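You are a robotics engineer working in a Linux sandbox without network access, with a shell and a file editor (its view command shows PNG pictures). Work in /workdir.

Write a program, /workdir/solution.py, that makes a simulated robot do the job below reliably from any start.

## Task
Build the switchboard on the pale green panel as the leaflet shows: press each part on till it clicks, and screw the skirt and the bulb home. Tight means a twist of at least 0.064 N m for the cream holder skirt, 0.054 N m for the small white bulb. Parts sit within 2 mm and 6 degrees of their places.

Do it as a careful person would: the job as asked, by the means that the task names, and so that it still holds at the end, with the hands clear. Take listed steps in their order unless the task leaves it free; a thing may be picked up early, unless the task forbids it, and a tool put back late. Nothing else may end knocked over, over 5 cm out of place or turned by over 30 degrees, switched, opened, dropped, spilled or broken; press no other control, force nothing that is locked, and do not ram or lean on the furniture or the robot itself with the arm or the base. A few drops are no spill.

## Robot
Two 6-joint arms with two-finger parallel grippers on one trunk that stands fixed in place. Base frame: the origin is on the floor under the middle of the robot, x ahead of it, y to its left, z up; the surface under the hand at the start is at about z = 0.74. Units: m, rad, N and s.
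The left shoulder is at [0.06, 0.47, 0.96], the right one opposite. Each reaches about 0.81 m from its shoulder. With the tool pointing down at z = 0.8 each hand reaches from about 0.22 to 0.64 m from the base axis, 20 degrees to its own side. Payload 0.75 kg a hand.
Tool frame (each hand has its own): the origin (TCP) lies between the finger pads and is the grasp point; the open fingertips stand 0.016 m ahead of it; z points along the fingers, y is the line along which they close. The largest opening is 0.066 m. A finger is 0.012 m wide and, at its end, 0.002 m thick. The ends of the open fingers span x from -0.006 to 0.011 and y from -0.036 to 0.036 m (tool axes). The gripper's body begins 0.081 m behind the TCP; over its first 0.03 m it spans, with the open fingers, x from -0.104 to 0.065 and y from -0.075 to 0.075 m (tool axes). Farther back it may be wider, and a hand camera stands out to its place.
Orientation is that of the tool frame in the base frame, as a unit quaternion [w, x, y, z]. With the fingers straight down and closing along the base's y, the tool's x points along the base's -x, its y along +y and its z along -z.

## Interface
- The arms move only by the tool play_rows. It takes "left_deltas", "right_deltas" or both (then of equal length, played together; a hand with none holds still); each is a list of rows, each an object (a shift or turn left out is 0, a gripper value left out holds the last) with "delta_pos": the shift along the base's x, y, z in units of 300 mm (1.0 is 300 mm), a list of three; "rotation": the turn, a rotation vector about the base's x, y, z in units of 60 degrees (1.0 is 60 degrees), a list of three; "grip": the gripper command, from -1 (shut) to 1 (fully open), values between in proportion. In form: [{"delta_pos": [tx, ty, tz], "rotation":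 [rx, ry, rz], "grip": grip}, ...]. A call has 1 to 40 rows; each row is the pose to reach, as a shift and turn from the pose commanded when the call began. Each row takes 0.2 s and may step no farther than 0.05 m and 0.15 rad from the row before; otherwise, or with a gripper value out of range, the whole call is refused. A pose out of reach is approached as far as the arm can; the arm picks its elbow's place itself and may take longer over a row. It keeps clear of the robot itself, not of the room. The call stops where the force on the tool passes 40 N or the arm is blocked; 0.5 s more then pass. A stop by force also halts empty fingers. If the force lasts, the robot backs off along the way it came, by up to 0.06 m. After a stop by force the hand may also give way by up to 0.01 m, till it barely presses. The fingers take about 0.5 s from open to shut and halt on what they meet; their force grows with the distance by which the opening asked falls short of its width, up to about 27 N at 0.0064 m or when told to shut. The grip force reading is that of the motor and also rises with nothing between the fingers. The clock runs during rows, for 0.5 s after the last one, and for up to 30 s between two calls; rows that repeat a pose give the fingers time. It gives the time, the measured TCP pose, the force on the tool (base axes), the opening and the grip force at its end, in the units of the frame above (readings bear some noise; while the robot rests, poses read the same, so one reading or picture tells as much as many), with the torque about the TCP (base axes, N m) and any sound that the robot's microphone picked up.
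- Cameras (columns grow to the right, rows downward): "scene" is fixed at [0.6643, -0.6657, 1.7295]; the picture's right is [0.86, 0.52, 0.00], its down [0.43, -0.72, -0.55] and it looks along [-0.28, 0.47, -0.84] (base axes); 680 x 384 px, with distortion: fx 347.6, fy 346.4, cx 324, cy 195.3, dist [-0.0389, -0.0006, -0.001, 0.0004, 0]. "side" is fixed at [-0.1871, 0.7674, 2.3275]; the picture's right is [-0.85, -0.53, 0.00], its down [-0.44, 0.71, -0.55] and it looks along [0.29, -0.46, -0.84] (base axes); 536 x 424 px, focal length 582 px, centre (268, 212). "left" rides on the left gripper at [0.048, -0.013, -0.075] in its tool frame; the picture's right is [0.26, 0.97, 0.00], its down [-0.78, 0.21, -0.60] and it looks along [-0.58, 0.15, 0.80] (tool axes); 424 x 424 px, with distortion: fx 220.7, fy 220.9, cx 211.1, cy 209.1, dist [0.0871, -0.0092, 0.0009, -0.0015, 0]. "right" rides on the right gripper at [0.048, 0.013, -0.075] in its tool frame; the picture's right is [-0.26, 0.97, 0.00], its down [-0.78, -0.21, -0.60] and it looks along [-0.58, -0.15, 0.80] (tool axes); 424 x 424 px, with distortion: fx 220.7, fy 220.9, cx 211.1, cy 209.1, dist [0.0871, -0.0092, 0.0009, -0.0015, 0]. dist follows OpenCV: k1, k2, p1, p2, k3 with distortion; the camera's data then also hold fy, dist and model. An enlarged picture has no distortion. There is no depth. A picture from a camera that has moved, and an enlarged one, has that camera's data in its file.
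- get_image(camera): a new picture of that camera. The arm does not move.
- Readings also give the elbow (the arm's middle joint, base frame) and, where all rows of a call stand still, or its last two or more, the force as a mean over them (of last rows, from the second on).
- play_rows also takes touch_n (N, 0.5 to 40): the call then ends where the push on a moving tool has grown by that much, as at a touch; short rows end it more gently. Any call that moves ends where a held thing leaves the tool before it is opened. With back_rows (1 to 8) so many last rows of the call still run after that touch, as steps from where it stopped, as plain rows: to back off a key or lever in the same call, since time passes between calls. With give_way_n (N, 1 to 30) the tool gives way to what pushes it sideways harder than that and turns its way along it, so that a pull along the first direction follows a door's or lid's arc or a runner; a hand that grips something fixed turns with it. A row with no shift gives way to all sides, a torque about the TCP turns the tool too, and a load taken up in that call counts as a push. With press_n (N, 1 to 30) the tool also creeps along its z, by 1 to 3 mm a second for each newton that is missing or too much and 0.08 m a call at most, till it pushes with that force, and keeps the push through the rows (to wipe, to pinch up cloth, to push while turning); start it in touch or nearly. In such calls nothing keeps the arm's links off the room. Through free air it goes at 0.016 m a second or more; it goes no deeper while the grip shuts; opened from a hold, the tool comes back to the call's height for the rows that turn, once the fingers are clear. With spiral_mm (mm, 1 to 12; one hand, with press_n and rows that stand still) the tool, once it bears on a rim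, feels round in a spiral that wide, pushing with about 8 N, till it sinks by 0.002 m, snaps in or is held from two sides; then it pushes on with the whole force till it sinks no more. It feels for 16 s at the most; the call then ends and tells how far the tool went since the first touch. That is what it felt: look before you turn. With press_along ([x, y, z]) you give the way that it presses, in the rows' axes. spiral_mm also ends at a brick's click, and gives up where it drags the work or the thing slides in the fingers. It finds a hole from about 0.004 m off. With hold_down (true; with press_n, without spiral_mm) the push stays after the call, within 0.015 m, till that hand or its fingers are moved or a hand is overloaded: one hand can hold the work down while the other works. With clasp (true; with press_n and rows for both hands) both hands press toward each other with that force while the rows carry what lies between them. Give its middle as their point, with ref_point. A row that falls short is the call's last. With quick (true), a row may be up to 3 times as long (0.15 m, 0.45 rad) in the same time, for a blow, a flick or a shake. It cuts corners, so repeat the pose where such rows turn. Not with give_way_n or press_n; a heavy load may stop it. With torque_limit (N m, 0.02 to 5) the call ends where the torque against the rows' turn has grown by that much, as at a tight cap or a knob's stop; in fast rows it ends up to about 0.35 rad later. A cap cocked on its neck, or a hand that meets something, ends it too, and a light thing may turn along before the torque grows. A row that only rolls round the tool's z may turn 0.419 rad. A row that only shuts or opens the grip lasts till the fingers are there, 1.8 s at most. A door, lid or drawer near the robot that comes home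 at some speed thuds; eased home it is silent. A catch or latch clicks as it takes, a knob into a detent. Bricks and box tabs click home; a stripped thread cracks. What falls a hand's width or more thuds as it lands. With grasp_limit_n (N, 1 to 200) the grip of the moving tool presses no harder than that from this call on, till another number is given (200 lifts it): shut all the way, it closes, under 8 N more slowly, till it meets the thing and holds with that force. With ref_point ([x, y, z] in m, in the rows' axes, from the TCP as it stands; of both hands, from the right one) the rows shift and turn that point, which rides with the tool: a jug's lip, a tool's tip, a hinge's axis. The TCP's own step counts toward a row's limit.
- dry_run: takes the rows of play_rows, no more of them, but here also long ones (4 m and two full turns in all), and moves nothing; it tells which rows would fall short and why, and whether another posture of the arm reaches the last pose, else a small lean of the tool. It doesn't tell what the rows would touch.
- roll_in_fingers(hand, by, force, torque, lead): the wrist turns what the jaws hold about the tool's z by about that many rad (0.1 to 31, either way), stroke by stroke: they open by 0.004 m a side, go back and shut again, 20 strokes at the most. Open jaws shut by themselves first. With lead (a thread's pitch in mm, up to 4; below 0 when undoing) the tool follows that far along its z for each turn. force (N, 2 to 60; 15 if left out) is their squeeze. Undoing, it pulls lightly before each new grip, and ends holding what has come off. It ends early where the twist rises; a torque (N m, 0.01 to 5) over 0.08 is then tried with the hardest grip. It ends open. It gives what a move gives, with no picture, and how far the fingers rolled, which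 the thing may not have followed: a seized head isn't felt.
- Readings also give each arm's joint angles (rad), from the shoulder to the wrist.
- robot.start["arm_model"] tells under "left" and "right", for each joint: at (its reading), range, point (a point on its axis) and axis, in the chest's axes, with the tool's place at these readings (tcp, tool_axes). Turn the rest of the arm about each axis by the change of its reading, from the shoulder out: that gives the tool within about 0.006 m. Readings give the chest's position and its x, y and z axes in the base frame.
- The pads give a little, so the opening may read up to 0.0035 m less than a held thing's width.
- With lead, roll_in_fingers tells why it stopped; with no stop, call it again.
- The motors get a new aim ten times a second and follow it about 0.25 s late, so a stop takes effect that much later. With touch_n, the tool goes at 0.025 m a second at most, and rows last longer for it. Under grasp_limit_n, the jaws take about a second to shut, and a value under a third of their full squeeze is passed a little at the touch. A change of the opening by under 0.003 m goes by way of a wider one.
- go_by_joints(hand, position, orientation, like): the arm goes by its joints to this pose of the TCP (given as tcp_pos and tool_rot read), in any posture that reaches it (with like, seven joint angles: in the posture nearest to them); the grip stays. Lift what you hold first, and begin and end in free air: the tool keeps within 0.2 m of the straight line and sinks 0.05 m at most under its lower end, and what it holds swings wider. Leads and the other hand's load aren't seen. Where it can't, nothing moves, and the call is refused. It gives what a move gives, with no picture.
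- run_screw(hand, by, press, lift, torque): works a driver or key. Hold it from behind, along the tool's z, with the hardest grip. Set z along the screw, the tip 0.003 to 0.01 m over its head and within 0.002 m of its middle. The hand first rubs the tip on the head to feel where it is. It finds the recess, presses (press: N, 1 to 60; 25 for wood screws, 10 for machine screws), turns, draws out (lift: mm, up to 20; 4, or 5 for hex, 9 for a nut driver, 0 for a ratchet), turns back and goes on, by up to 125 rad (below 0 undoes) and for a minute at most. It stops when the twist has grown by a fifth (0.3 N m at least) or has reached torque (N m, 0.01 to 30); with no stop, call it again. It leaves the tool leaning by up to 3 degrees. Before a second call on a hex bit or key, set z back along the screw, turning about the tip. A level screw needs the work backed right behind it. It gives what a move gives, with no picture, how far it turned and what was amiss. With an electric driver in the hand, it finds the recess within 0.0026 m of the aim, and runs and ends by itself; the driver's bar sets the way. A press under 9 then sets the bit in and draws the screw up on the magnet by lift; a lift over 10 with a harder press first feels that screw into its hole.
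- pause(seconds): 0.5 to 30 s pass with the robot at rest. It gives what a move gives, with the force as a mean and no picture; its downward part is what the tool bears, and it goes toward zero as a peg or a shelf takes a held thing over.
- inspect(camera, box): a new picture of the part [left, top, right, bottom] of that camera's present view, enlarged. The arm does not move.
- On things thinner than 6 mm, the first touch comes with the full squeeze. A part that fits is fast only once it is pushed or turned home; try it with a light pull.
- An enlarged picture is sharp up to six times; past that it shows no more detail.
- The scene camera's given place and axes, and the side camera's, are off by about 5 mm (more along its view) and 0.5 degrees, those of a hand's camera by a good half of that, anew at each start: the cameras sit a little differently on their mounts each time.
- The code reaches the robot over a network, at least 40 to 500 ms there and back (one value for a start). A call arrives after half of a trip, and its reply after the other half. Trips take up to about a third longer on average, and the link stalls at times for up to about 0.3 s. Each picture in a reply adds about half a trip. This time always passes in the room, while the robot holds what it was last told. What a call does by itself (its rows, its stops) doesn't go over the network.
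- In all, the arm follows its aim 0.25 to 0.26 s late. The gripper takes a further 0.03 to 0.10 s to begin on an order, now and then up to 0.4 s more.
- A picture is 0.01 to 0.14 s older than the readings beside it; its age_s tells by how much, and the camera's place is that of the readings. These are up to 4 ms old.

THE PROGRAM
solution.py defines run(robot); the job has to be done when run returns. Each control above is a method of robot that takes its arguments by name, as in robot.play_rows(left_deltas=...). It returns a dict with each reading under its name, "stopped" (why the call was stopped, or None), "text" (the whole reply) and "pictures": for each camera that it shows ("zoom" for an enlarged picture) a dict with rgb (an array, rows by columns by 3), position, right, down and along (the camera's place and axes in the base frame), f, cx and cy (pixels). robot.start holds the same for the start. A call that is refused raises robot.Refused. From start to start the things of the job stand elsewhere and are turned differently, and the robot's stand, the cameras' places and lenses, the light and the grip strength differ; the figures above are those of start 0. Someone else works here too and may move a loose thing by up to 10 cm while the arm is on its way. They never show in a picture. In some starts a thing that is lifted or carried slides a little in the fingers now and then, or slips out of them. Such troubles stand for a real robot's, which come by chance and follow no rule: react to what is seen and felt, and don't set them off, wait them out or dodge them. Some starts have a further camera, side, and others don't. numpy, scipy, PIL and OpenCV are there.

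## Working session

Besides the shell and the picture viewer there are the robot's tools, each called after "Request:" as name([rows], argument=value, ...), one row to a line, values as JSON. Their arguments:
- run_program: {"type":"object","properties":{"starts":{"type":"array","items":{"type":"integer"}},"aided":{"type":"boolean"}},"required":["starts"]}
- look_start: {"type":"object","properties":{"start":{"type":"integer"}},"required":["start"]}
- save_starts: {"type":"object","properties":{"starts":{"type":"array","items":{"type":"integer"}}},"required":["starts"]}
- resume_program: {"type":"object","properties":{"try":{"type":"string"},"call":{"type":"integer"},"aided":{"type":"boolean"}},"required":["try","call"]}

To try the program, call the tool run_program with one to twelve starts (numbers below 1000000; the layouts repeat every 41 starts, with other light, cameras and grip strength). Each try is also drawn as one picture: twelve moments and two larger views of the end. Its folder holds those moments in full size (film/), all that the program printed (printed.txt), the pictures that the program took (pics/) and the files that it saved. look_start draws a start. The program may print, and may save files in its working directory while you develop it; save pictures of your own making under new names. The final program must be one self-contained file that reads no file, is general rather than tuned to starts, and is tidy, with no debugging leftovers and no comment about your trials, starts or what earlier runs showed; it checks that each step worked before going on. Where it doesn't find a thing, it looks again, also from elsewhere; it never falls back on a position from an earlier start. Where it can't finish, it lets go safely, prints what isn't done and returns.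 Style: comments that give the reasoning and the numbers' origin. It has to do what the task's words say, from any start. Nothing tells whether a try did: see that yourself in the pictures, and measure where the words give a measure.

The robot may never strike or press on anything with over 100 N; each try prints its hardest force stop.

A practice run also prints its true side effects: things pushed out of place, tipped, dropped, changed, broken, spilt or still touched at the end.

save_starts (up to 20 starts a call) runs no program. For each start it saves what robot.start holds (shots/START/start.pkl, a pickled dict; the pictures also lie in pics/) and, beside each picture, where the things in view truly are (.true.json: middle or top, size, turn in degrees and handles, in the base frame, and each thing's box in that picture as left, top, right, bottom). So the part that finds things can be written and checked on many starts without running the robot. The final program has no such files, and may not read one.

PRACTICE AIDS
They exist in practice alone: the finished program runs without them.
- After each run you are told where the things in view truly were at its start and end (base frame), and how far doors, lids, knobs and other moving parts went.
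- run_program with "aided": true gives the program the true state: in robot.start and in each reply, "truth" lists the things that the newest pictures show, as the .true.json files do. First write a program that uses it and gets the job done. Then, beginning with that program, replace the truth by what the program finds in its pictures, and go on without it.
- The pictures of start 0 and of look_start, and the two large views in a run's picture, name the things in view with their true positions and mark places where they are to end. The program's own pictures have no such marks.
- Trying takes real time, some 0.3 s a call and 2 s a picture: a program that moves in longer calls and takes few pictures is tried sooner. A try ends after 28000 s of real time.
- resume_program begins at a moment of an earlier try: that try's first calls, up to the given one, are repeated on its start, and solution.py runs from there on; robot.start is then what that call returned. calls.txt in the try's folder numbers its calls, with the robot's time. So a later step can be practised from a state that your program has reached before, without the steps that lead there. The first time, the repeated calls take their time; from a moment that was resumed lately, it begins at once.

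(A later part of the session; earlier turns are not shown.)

View /workdir/view/a.png

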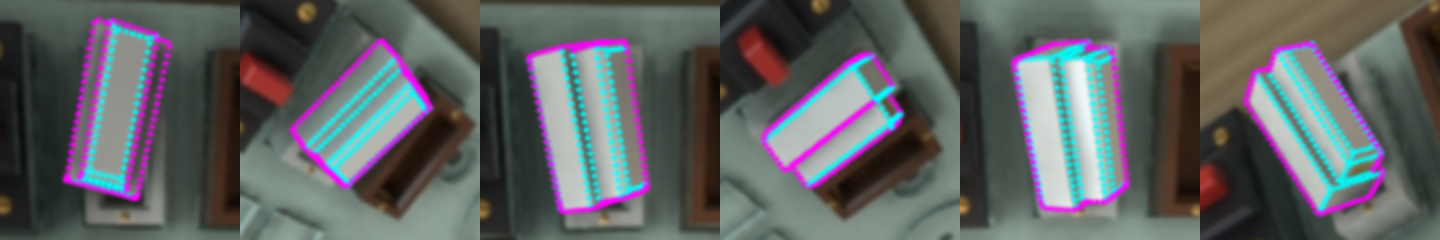

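```bash
cd /workdir; wc -l src/*.py; cat src/h_work.py
```

```text
   125 src/a_geometry.py
   316 src/b_arm.py
   100 src/c_panel.py
   158 src/d_shapes.py
   110 src/d_table.py
   179 src/e_room.py
   267 src/f_find.py
    90 src/f_fit.py
   311 src/g_plan.py
   192 src/h_work.py
   171 src/i_sight.py
   254 src/j_hands.py
   109 src/k_screw.py
   214 src/l_job.py
  2596 total
# ---------------------------------------------------------------------------------------------
# Getting about and looking
# ---------------------------------------------------------------------------------------------

# The leaflet's steps. Each has its part and seat, and in mm: how high the part sits above the
# panel, over what depth it slides in, and how far above home its catch or thread begins to bear.
Step = collections.namedtuple("Step", "part seat height depth bearing")
STEPS = [Step(part, seat, *np.array(lengths) * MM) for part, seat, *lengths in (
    ("breaker", "breaker", 0, 4, 2.5), ("white base", "white base", 0, 4, 2.5),
    ("brown base", "brown base", 0, 4, 2.5), ("white carrier", "white base", 8, 11, 9),
    ("brown carrier", "brown base", 8, 11, 9), ("switch", "switch 1", 0, 4, 2.5),
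    ("switch", "switch 2", 0, 4, 2.5), ("switch", "switch 3", 0, 4, 2.5),
    ("bush", "bush 1", 0, 4, 2.5), ("bush", "bush 2", 0, 4, 2.5),
    ("regulator", "regulator", 0, 4, 2.5), ("lamp body", "lamp body", 0, 4, 2.5),
    ("knob", "regulator", 24, 10, 5.5), ("lens", "lamp body", 17, 8, 4),
    ("holder", "holder", 0, 4, 2.5), ("outlet base", "outlet base", 0, 4, 2.5),
    ("skirt", "holder", 16, 22, 5.5), ("cover", "outlet base", 13, 7, 4.5),
    ("bulb", "holder", 19, 19, 10.5))]


def square(middle, half_x, half_y):
    return middle + np.array([(a * half_x, b * half_y, 0) for a in (-1, 1) for b in (-1, 1)])


class Eyes:
    """Moves the hands through free air and keeps the picture of the room up to date."""

    def __init__(self, robot):
        self.robot, self.arms = robot, [Arm(robot, name) for name in ("right", "left")]
        self.kinds, self.rng = part_kinds(), np.random.default_rng(0)
        # The steps still to do, and for a seat how many catches there could not be made to click.
        self.steps, self.doubts, self.active = list(STEPS), {}, None
        # The panel stands about here; this only tells the first look where to go.
        self.room = Room(frame(position=(0.41, 0.08, PANEL_Z)))

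    @property
    def wanted(self):
        return [step.part for step in self.steps]

    # ----- getting about

    def parked(self, arm):
        return arm.joints_for(frame(spin(2, 0.3 * arm.side) @ DOWNWARD, (0.3, 0.55 * arm.side, 1.0)))

    def travel(self, arm, goal, opening=None, hold=None, rest=1):
        """Take the arm, and what it holds, to joint angles, with the other arm parked."""
        if self.active not in (arm, None):
            self.travel(self.active, self.parked(self.active), rest=0)
        self.active = arm
        arm.regain_aim()
        points = hand_at(max(arm.width, opening or 0))
        if hold:
            points = np.vstack([points, hold.spots[::2]])
        solids = self.room.solids(arm, hold and hold.thing)
        arm.follow(find_way(arm, goal, points, solids), rest, opening)

    def nearest_arm(self, point):
        """The arm whose shoulder is nearer, with 8 cm allowed for the one that is at work."""
        return min(self.arms, key=lambda arm: np.linalg.norm(arm.shoulder - point) - 0.08 * (arm is self.active))

    def view_of(self, arm, target, half, distances, sight=-UP):
        """Look at a square round the target, as nearly along the line of sight as the room allows."""
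        q, tools, sights = aimed_poses(arm, target, distances, self.rng, 4000, 70 * DEG)
        order = np.argsort(angle_between(sights, sight) + 0.12 * np.abs(q - arm.q).sum(1))[:200]
        order = order[clearance(tools[order], hand_at(FULL_OPENING), self.room.solids(arm)) > 25 * MM]
        if not len(order):
            return None
        self.travel(arm, q[order[0]], FULL_OPENING)
        return arm.look(target + half * np.r_[np.eye(3), -np.eye(3)], 1.0)

    # ----- calibrating

    def find_panel(self):
        for y in (0, -0.12, 0.12, -0.06, 0.06, -0.2, 0.2):
            target = np.array([0.44, y, PANEL_Z])
            view = self.view_of(self.nearest_arm(target), target, 0.19, (0.3, 0.36))
            match = view and match_dots(view)
            if match:
                return frame(position=(view.on_level(match[1], PANEL_Z) - DOTS[match[0]]).mean(0))
        raise Trouble("the panel is not to be seen")

    def sight_panel(self, arm, count=12):
        """Look at the panel's dots from postures that differ as much as they can."""
        middle = carry(self.room.panel, DOTS).mean(0)
        q, tools, _ = aimed_poses(arm, middle, (0.21, 0.36), self.rng, 6000)
        # The arm is not calibrated yet and may be 3 cm from where it is thought to be.
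        q = q[clearance(tools, HAND_BODY, self.room.solids(arm), 0.04) > 0.035]
        q = q[clearance(arm.pose_at(q), fingers_at(FULL_OPENING), self.room.solids(arm), 0.04) > 0.035]
        chosen = [0]
        while len(chosen) < count:
            apart = np.linalg.norm((q[:, None] - q[chosen]) * [3, 3, 2, 1.5, 1.5, 0.5], axis=2)
            chosen.append(apart.min(1).argmax())
        for posture in sorted(q[chosen], key=lambda posture: posture[5] * -np.sign(arm.q[5])):
            self.travel(arm, posture, rest=2)
            view = arm.look(square(middle, 0.085, 0.125), 1.0)
            match = match_dots(view)
            if match:
                yield (arm, view, *match)

    def calibrate(self):
        for arm in self.arms:
            arm.jump(self.parked(arm))
        self.room = Room(self.find_panel())
        sightings = []
        for arm in sorted(self.arms, key=lambda arm: arm is not self.active):
            own = list(self.sight_panel(arm))
            if len(own) < 8:
                own += self.sight_panel(arm)
            if len(own) < 6:
                raise Trouble(f"the {arm.name} hand sees too little of the panel")
            sightings += own
        panel, misfit = calibrate(sightings)
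        log('cal', len(sightings), panel[:3, 3], turn_vector(panel[:3, :3]) / DEG, misfit * 1e3)  #DEV
        if misfit > 1.5 * MM:
            raise Trouble("the arms could not be calibrated")
        self.room = Room(panel)

    # ----- finding parts

    def update(self, views, near=None, within=np.inf):
        """Replace the loose things near a point by those that the views show there."""
        room, before = self.room, self.room.loose()
        room.things = [t for t in room.things
                       if t.seated or near is not None and np.linalg.norm((t.middle - near)[:2]) > within]
        kinds = {name: self.kinds[name] for name in dict.fromkeys(self.wanted)}
        found = find_things(views, room, kinds, self.rng, near, within + 25 * MM, before)
        room.things += found
        show_found(self, views, found)  #DEV
        return found

    def survey(self):
        """Look over the whole table on a lattice that differs each time, and then into its gaps."""
        lattice = [(x, y, 0) for k, y in enumerate(np.arange(-0.58, 0.4, 0.16))
                   for x in (-0.09, 0.07, 0.23)[::(-1) ** k]]
        targets = carry(self.room.table, lattice + self.rng.uniform(-0.02, 0.02, 3) * [1, 1, 0])
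        spots = carry(self.room.table, [(x, y, -0.005) for y in np.arange(-0.62, 0.42, 0.03)
                                        for x in np.arange(-0.14, 0.23 + 0.08 * (abs(y + 0.1) > 0.25), 0.03)])
        spots = spots[self.room.fixtures()["panel"].distance(spots) > 0]
        targets[:, 2], views = BOARD_Z, []
        for arm in sorted(self.arms, key=lambda arm: arm is not self.active):
            own = targets[targets[:, 1] * arm.side > 0][::-arm.side]
            views += filter(None, [self.view_of(arm, target, 0.14, (0.28, 0.33)) for target in own])
            for spot in spots[spots[:, 1] * arm.side > 0][::arm.side]:
                if not any(view.shows(square(spot, 12 * MM, 12 * MM)) for view in views):
                    views += filter(None, [self.view_of(arm, spot, 0.14, (0.28, 0.33))])
        leaflet = find_leaflet(views, self.room.table)
        if leaflet is not None:
            self.room.leaflet, self.room.leaflet_doubt = leaflet, np.zeros(3)
        self.update(views)
        self.room.unseen = []

    def look_round(self, point, half, distances, within):
        """Look at a place from above and from aside, and take over what lies there."""
        arm = self.nearest_arm(point)
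        aslant = spin(2, self.rng.choice([-1, 1]) * 60 * DEG) @ unit((point - arm.shoulder) * [1, 1, 0])
        views = [self.view_of(arm, point, half, distances, sight) for sight in (-UP, 0.7 * aslant - UP)]
        views = [view for view in views if view]
        return self.update(views, point, within) if views else []

    def search_near(self, point):
        """A part that is moved, or that falls, stays within about 12 cm of where it was."""
        self.look_round(np.r_[point[:2], BOARD_Z], 0.16, (0.27, 0.33), 0.14)

    def examine(self, thing):
        """Look closely at a thing that has been seen from afar; search near by if it has gone."""
        radius = thing.kind.shape.radius
        found = self.look_round(thing.middle, radius + 25 * MM, (0.14, 0.2), 12 * MM + radius / 2)
        for other in found:
            other.examined = np.linalg.norm(other.middle - thing.middle) < 25 * MM
        self.room.things = [t for t in self.room.things if not (t.examined and t.quality < 0.33)]
        if not any(other.examined for other in found) and thing.quality > 0.3:
            self.search_near(thing.middle)

    def locate(self, name, seat):
        """A loose part of this name, freshly examined."""
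        family = next(colours for _, colours in FAMILIES if self.kinds[name].colour in colours)
        for thing in self.room.loose():
            thing.examined = False
        for _ in range(3):
            for _ in range(8):
                loose = self.room.loose()
                named = [t for t in loose if t.name == name]
                if any(t.examined for t in named):
                    return next(t for t in named if t.examined)
                # Failing the name, it may have been taken for another part of its colour.
                named = named or [t for t in loose if t.kind.colour in family and not t.examined and (
                    t.quality < 0.45 or [u.name for u in loose].count(t.name) > self.wanted.count(t.name))]
                if not named:
                    break
                self.examine(min(named, key=lambda t: np.linalg.norm(t.middle - seat[:3, 3]) - t.quality))
            self.survey()
        raise Trouble(f"the {name} is not to be found")
```

```bash
cd /workdir; cat src/i_sight.py src/l_job.py
```

```text
# ---------------------------------------------------------------------------------------------
# Seeing from close by
# ---------------------------------------------------------------------------------------------

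class Hold:
    """A thing in a hand. `grasp` is the tool's pose in the thing's frame."""

    def __init__(self, arm, thing, grasp, width):
        self.arm, self.thing, self.grasp, self.width = arm, thing, grasp, width
        self.share, self.failures = 0.0, 0

    @property
    def pose(self):
        return self.arm.pose @ inverse(self.grasp)

    @property
    def spots(self):
        """Points on the thing, in the tool frame."""
        return carry(inverse(self.grasp), self.thing.kind.shape.spots)

    @property
    def foot(self):
        """The middle of the thing's bottom, in the tool frame."""
        return inverse(self.grasp)[:3, 3]

    def height(self, seat):
        return (self.pose - seat)[2, 3]

    @property
    def filled(self):
        """Whether the fingers are shut on anything; the thinnest part is 12 mm thick."""
        return self.arm.grip == -1 and self.arm.width > 5 * MM

    @property
    def firm(self):
        """Whether they hold it as planned. The pads give, so the opening reads up to 3.5 mm less."""
        return self.filled and self.width - 5 * MM < self.arm.width < self.width + 2.5 * MM


def rim(kind, at):
    """A seat's rim, which leaves its part 0.2 mm of play, and the dot in its middle."""
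    half = kind.blocks[0, :1 if kind.shape.rounded else 2] / MM
    return [sweep(["green", (*half + 2.4, 0), (*half + 2.4, 4.2), (*half + 2.2, 4.2), (*half + 0.2, 2),
                   (*half + 0.2, 0)], at), plate("black", *at, 0, 4)]


def best_fit(shape, starts, view, doubt, screens, blurs):
    """The best of the fits from several starting poses, of which the first is the expected one."""
    view.doubt, fits = 0.05 * MM, []
    for start in starts:
        pose, share = fit(shape, start, [view], doubt, [screens], blurs, starts[0])
        fits.append((shifted(pose, view.shift), share))
    return max(fits, key=lambda entry: entry[1])


def around(pose, reach):
    """The pose, and four more that are shifted from it along the diagonals."""
    return shifted(pose, np.r_[[[0, 0, 0]], square(0, reach, reach)])


class Sight(Eyes):
    """Measures parts and seats with the camera of the hand that works on them."""

    def see_lying(self, arm, thing, pose):
        """The pose of a thing under the hand, as this hand's camera has it from here."""
        shape = thing.kind.shape
        view = arm.look(carry(pose, shape.corners), 1.2 + 15 * MM / shape.radius)
        seen, share = best_fit(shape, around(pose, 3 * MM), view, lying_doubt(4, 1.5, 1.5, 4),
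                               np.vstack([view.screens, self.room.screens()]), (2.5, 2, 1.5, 1, 0.7, 0.5, 0.35))
        show('lying', view, [(shape, seen)], 'share %.2f' % share, (seen - pose)[:3, 3] * 1e3)  #DEV
        if share < 0.3:
            raise Trouble(f"the {thing.name} is not where it was")
        return seen

    def see_held(self, hold, view=None):
        """Bring the grasp up to date from the hand's camera."""
        shape = hold.thing.kind.shape
        view = view or hold.arm.look(carry(hold.pose, shape.corners), 1.2 + 8 * MM / shape.radius)

        def search(shifts, turns, spread):
            """Fit from each shift (mm) with each turn (degrees) of the part about the pinch."""
            axes = np.kron(np.eye(2), view.tool[:3, :3]) * spread * np.repeat([MM, DEG], 3)
            moves = frame(turn(np.array(turns) * DEG)[:, None], PINCH + np.array(shifts) * MM).reshape(-1, 4, 4)
            starts = view.tool @ moves @ frame(position=-PINCH) @ inverse(hold.grasp)
            return best_fit(shape, starts, view, axes @ axes.T, view.screens, (2, 1.5, 1, 0.7, 0.5, 0.35, 0.25))

        # Between the fingers a part slides along their faces and swivels about their line.
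        seen, share = search(np.r_[[[0, 0, 0]], np.diag([3, 2, 3]), -np.diag([3, 2, 3])], [(0, 0, 0)],
                             (2.5, 1, 2.5, 2, 6, 2))
        if share < max(0.45, 0.8 * hold.share):
            swivels = (0, -14, 14, -28, 28)
            if hold.thing.name == "bulb":
                # A globe can turn every way.
                far = search([(0, 0, 0)], list(itertools.product(swivels[:3], swivels, swivels[:3])),
                             (5, 3, 5, 15, 20, 15))
            else:
                far = search(list(itertools.product((0, -4, 4, -8, 8), (0,), (0, -4, 4, 8))),
                             [(0, swivel, 0) for swivel in swivels], (7, 1, 7, 2, 20, 2))
            log('    wide %.2f -> %.2f' % (share, far[1]))  #DEV
            if far[1] > share + 0.08:
                seen, share = far
        show('held', view, [(shape, seen)], 'share %.2f w %.1f' % (share, hold.arm.width * 1e3), change(inverse(hold.grasp), inverse(view.tool) @ seen, shape))  #DEV
        if share < 0.3:
            raise Trouble(f"the {hold.thing.name} is not in the fingers as it should be")
        hold.grasp, hold.share = inverse(seen) @ view.tool, share

    def panel_shape(self, point, reach, without=None):
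        """The rims, dots and seated parts round a point, in the panel's frame."""
        to_panel, sweeps = inverse(self.room.panel), []
        local = carry(to_panel, point[None])[0]
        for name, seat, height, *_ in STEPS:
            if height == 0 and np.linalg.norm(np.array(SEATS[seat]) * MM - local[:2]) < reach:
                sweeps += rim(self.kinds[name], SEATS[seat])
        for thing in self.room.things:
            place = (to_panel @ thing.pose)[:3, 3]
            if thing.seated and thing is not without and np.linalg.norm((place - local)[:2]) < reach:
                sweeps += [(faces + place, *rest) for faces, *rest in thing.kind.shape.sweeps]
        return Shape(*sweeps)

    def see_panel(self, view, point, thing, pose):
        """The motion from where the panel is thought to be to where this view has it.

        The thing at the given pose hides some of it.
        """
        panel, shape = self.room.panel, self.panel_shape(point, 85 * MM, thing)
        screens = np.vstack([view.screens, carry_faces(pose, thing.kind.shape.faces)])
        seen, share = best_fit(shape, around(panel, 1.8 * MM), view, lying_doubt(3, 1.5, 0.7, 1), screens,
                               (2, 1.4, 1, 0.7, 0.5, 0.35))
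        motion = seen @ inverse(panel)
        show('panel', view, [(shape, seen)], 'share %.2f' % share, (carry(motion, point[None])[0] - point) * 1e3, turn_vector(motion[:3, :3]) / DEG, screens=screens)  #DEV
        if share < 0.3:
            raise Trouble("the seat is not to be made out")
        return motion

    def see_both(self, hold, seat):
        """The grasp and the seat from one picture, so that the arm's own errors drop out."""
        shape, point = hold.thing.kind.shape, seat[:3, 3]
        rims = square(point, *[shape.radius + 15 * MM] * 2)
        view = hold.arm.look(np.vstack([carry(hold.pose, shape.corners), rims]), 1.1)
        self.see_held(hold, view)
        return self.see_panel(view, point, hold.thing, view.tool @ inverse(hold.grasp)) @ seat

    def see_seated(self, arm, thing, seat):
        """The seat as this hand has it from here, and the thing's pose counted from that."""
        shape, point = thing.kind.shape, seat[:3, 3]
        rims = square(np.r_[point[:2], PANEL_Z], *[shape.radius + 15 * MM] * 2)
        view = arm.look(np.vstack([carry(thing.pose, shape.corners), rims]), 1.1)
        motion = self.see_panel(view, point, thing, thing.pose)
        starts = shifted(motion @ thing.pose, np.array([0, -3, 3, 6])[:, None] * MM * UP)
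        screens = np.vstack([view.screens, carry_faces(motion, self.room.screens(thing))])
        seen, share = best_fit(shape, starts, view, lying_doubt(0.7, 4, 3, 2), screens, (2, 1.4, 1, 0.7, 0.5, 0.35))
        show('seated', view, [(shape, seen)], 'share %.2f' % share, (inverse(motion @ seat) @ seen)[:3, 3] * 1e3, turn_vector((inverse(motion @ seat) @ seen)[:3, :3]) / DEG, screens=screens)  #DEV
        # What has clicked may be hidden by now, but can't be far from its place.
        if thing.clicked and (share < 0.45 or self.room.is_covered(thing)):
            seen = motion @ thing.pose
        elif share < 0.25:
            raise Missing(thing)
        return motion @ seat, inverse(motion @ seat) @ seen

    def find_panel_again(self):
        """Measure the whole panel anew, in case the board has been pushed."""
        panel, middle = self.room.panel, carry(self.room.panel, DOTS).mean(0)
        view = self.view_of(self.nearest_arm(middle), middle, 0.14, (0.26, 0.32))
        if view:
            shape = self.panel_shape(middle, 0.3)
            starts = np.r_[around(panel, 4 * MM), around(panel, 9 * MM)[1:]]
            seen, share = best_fit(shape, starts, view, lying_doubt(10, 0.5, 0.1, 3), view.screens,
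                                   (4, 3, 2, 1.4, 1, 0.7, 0.5))
            show('again', view, [(shape, seen)], 'share %.2f' % share, (seen - panel)[:3, 3] * 1e3)  #DEV
            if share > 0.35:
                self.room.move_panel(seen @ inverse(panel), middle)
# ---------------------------------------------------------------------------------------------
# The job
# ---------------------------------------------------------------------------------------------

class Job(Screwing):
    """Works through the leaflet's steps, and picks itself up after trouble."""

    # The part of the present step, once it is in its seat.
    part = None

    @property
    def setbacks(self):
        """What a further try may get past; an odd picture can make a fit fail with a ValueError."""
        return Trouble, self.robot.Refused, ValueError

    def seat_pose(self, step):
        return self.room.panel @ frame(position=np.r_[np.array(SEATS[step.seat]) * MM, step.height])

    def persist(self, action):
        """Repeat an action till it tells that it is done, recovering from what goes wrong.

        It gives up after 24 goes, or when the same thing has gone wrong six times.
        """
        trouble, troubles = None, collections.Counter()
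        for _ in range(24):
            try:
                if isinstance(trouble, Stuck):
                    self.make_room(trouble.thing)
                elif trouble:
                    self.recover(isinstance(trouble, Missing) and trouble.thing is self.part
                                 and troubles[str(trouble)] > 1)
                trouble = None
                if action():
                    return
            except self.setbacks as error:
                log('  TROUBLE', type(error).__name__, error, where())  #DEV
                trouble = error
                troubles[str(error)] += 1
                if troubles[str(error)] >= 6:
                    break
        raise Trouble(trouble or "it does not come to an end")

    def recover(self, part_lost=False):
        """Get clear, and find out how things stand: in the hand, or else under it."""
        arm, hold = self.active, self.hold
        if hold and hold.filled and not hold.thing.seated:
            self.part = None
            hold.failures += 1
            self.lift_clear(hold)
            if hold.failures <= PATIENCE:
                self.see_held(hold)
            return
        point = carry(arm.pose, PINCH[None])[0]
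        if point[2] < PANEL_Z + 0.09:
            arm.relax()
            self.let_go(arm)
        self.hold = None
        if part_lost and self.part and not self.part.clicked:
            self.part.seated = False
        gone = [thing for thing in (hold and hold.thing, self.part) if thing and not thing.seated]
        self.room.things = [thing for thing in self.room.things if thing not in gone]
        if self.part in gone:
            self.part = None
        self.find_panel_again()
        self.search_near(point)

    def pick_up(self, thing):
        step = next(step for step in self.steps if step.part == thing.name)
        self.planner = Planner(self.arms, self.room, thing, self.seat_pose(step), self.rng)
        self.take(thing, self.planner.taking())

    def clear_spot(self, point):
        """Move the part that lies at a point to a place where it is easy to take."""
        def things_there():
            return [t for t in self.room.loose() if np.linalg.norm(t.middle - point) < 25 * MM]

        if not self.hold and things_there():
            self.examine(things_there()[0])
        if not self.hold and things_there():
            self.pick_up(things_there()[0])
        if self.hold:
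            self.set_down(self.hold, self.planner.placing(self.hold, to_stay=True)[0])
        return not things_there()

    def make_room(self, thing):
        """Move one of a part's neighbours away: a leaning hand needs about 15 cm of free table."""
        near = [t.middle for t in self.room.loose() if 0 < np.linalg.norm(t.middle - thing.middle) < 0.15]
        if near:
            self.clear_spot(near[self.rng.integers(len(near))])

    def is_hemmed_in(self, thing):
        """Whether the parts that are seated before this one will leave no good grasp on it."""
        last = max(k for k, step in enumerate(STEPS) if step.part == thing.name)
        built, grasps = copy.copy(self.room), Grasps(thing.kind)
        built.things = [Thing(step.part, self.kinds[step.part], self.seat_pose(step)) for step in STEPS[:last]]
        return all(rate_places(arm, thing.kind, levelled(thing)[None], grasps.poses, grasps.widths + TAKING_GAP,
                               built.solids(arm))[0].min() > 9 for arm in self.arms)

    def fetch(self, step):
        """One grasp's worth of the part's way; tells whether it is now in its seat."""
        if not self.hold:
            self.pick_up(self.locate(step.part, self.seat_pose(step)))
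        hold = self.hold
        fit_to_seat = hold.thing.name == step.part and hold.failures < PATIENCE
        goal, is_seat = self.planner.placing(hold, self.seat_pose(step) if fit_to_seat else None)
        if not is_seat:
            self.set_down(hold, goal)
            return False
        try:
            (self.set_on if step.part in PITCHES else self.press_on)(hold, goal, step)
        finally:
            if hold.thing.seated:
                self.part = hold.thing
                self.part.pose = shifted(self.seat_pose(step), step.bearing * (step.part in PITCHES) * UP)
        self.let_go(hold.arm)
        return True

    def mend(self, step):
        """Press on parts, the likeliest first, till every catch holds again.

        A catch takes only when its own part is pushed, not by way of what sits on that part. Of
        a stack, the lower part has the longer lever against it and is the likelier to be loose.
        """
        def distance(thing):
            return np.round(np.linalg.norm((thing.pose - self.part.pose)[:2, 3]), 2)

        self.due += self.doubts.pop(step.seat, 0)
        fast = sorted((thing for thing in self.room.things if thing.clicked),
                      key=lambda thing: (distance(thing), thing.pose[2, 3]))
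        stack = [thing for thing in fast if distance(thing) == 0]
        # A finger may have brushed a neighbour. With other doubts open, its click would prove nothing.
        neighbours = [thing for thing in fast if 0 < distance(thing) < 0.075 and not self.doubts]
        # Pressing may loosen the other part of the stack, so that can take a few rounds.
        for thing in 3 * stack + neighbours + 2 * stack:
            if self.loose_catches > 0:
                log('  MEND', self.loose_catches, thing.name)  #DEV
                most = 21 if "carrier" in thing.name else 15
                (self.press_again if self.room.is_covered(thing) else self.push_home)(thing, most)
        if self.loose_catches > 0:
            log('  UNBALANCED', self.loose_catches)  #DEV
            self.doubts[step.seat] = self.loose_catches
        self.due -= self.loose_catches

    def secure(self, step):
        """Make the part in its seat fast, and any that this loosens; tells whether it is."""
        part = self.part
        if step.part in PITCHES and not part.tight:
            self.mend(step)
            self.screw_home(part, self.seat_pose(step))
        for press in (self.push_home, self.press_again):
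            if not part.clicked and not part.tight:
                press(part, 21)
        self.mend(step)
        self.see_seated(self.active, part, part.pose)  #DEV
        return part.clicked or part.tight

    def do_step(self, step):
        self.part = None
        self.due += step.part not in PITCHES
        self.persist(lambda: (self.part or self.fetch(step)) and self.secure(step))
        self.part.pose = self.seat_pose(step)
        self.steps.remove(step)

    def prepare(self):
        """Calibrate the arms on the panel, find the parts, and fetch out those behind the panel."""
        for tries_left in (2, 1, 0):
            try:
                self.calibrate()
                break
            except self.setbacks:
                log('  TROUBLE in calibration', where())  #DEV
                if not tries_left:
                    raise
        self.persist(lambda: self.survey() or True)
        for point in sorted((t.middle for t in self.room.loose() if self.is_hemmed_in(t)), key=tuple):
            log('EARLY', point * 1e3)  #DEV
            # What can't be moved now gets another chance when its turn comes.
            with contextlib.suppress(Trouble):
                self.persist(lambda: self.clear_spot(point))

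    def stand_clear(self):
        """Put down what is still in the fingers, and park the hand."""
        arm = self.active
        for _ in range(3):
            try:
                if self.hold and self.hold.filled and not self.hold.thing.seated:
                    self.hold.failures += PATIENCE
                    self.lift_clear(self.hold)
                    self.set_down(self.hold, self.planner.placing(self.hold)[0])
                if arm and arm.pose[2, 3] < PANEL_Z + 0.1:
                    self.let_go(arm)
                if arm:
                    self.travel(arm, self.parked(arm))
                return
            except self.setbacks as error:
                print(f"In getting clear: {error}.")


def run(robot):
    job = Job(robot)
    try:
        job.prepare()
        # The leaflet's order is binding, so the work ends at a step that can't be done.
        for step in STEPS:
            job.do_step(step)
    except job.setbacks as error:
        print(f"Stopped: {error}.")
    job.stand_clear()
    for step in job.steps:
        print(f"Not done: {step.part} at the seat of the {step.seat}.")
    for seat in job.doubts:
        print(f"Not sure: a catch at or near the {seat} may not be holding.")
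    if not job.steps and not job.doubts:
        print("The switchboard is built: every catch has clicked, and the skirt and the bulb are tight.")
```

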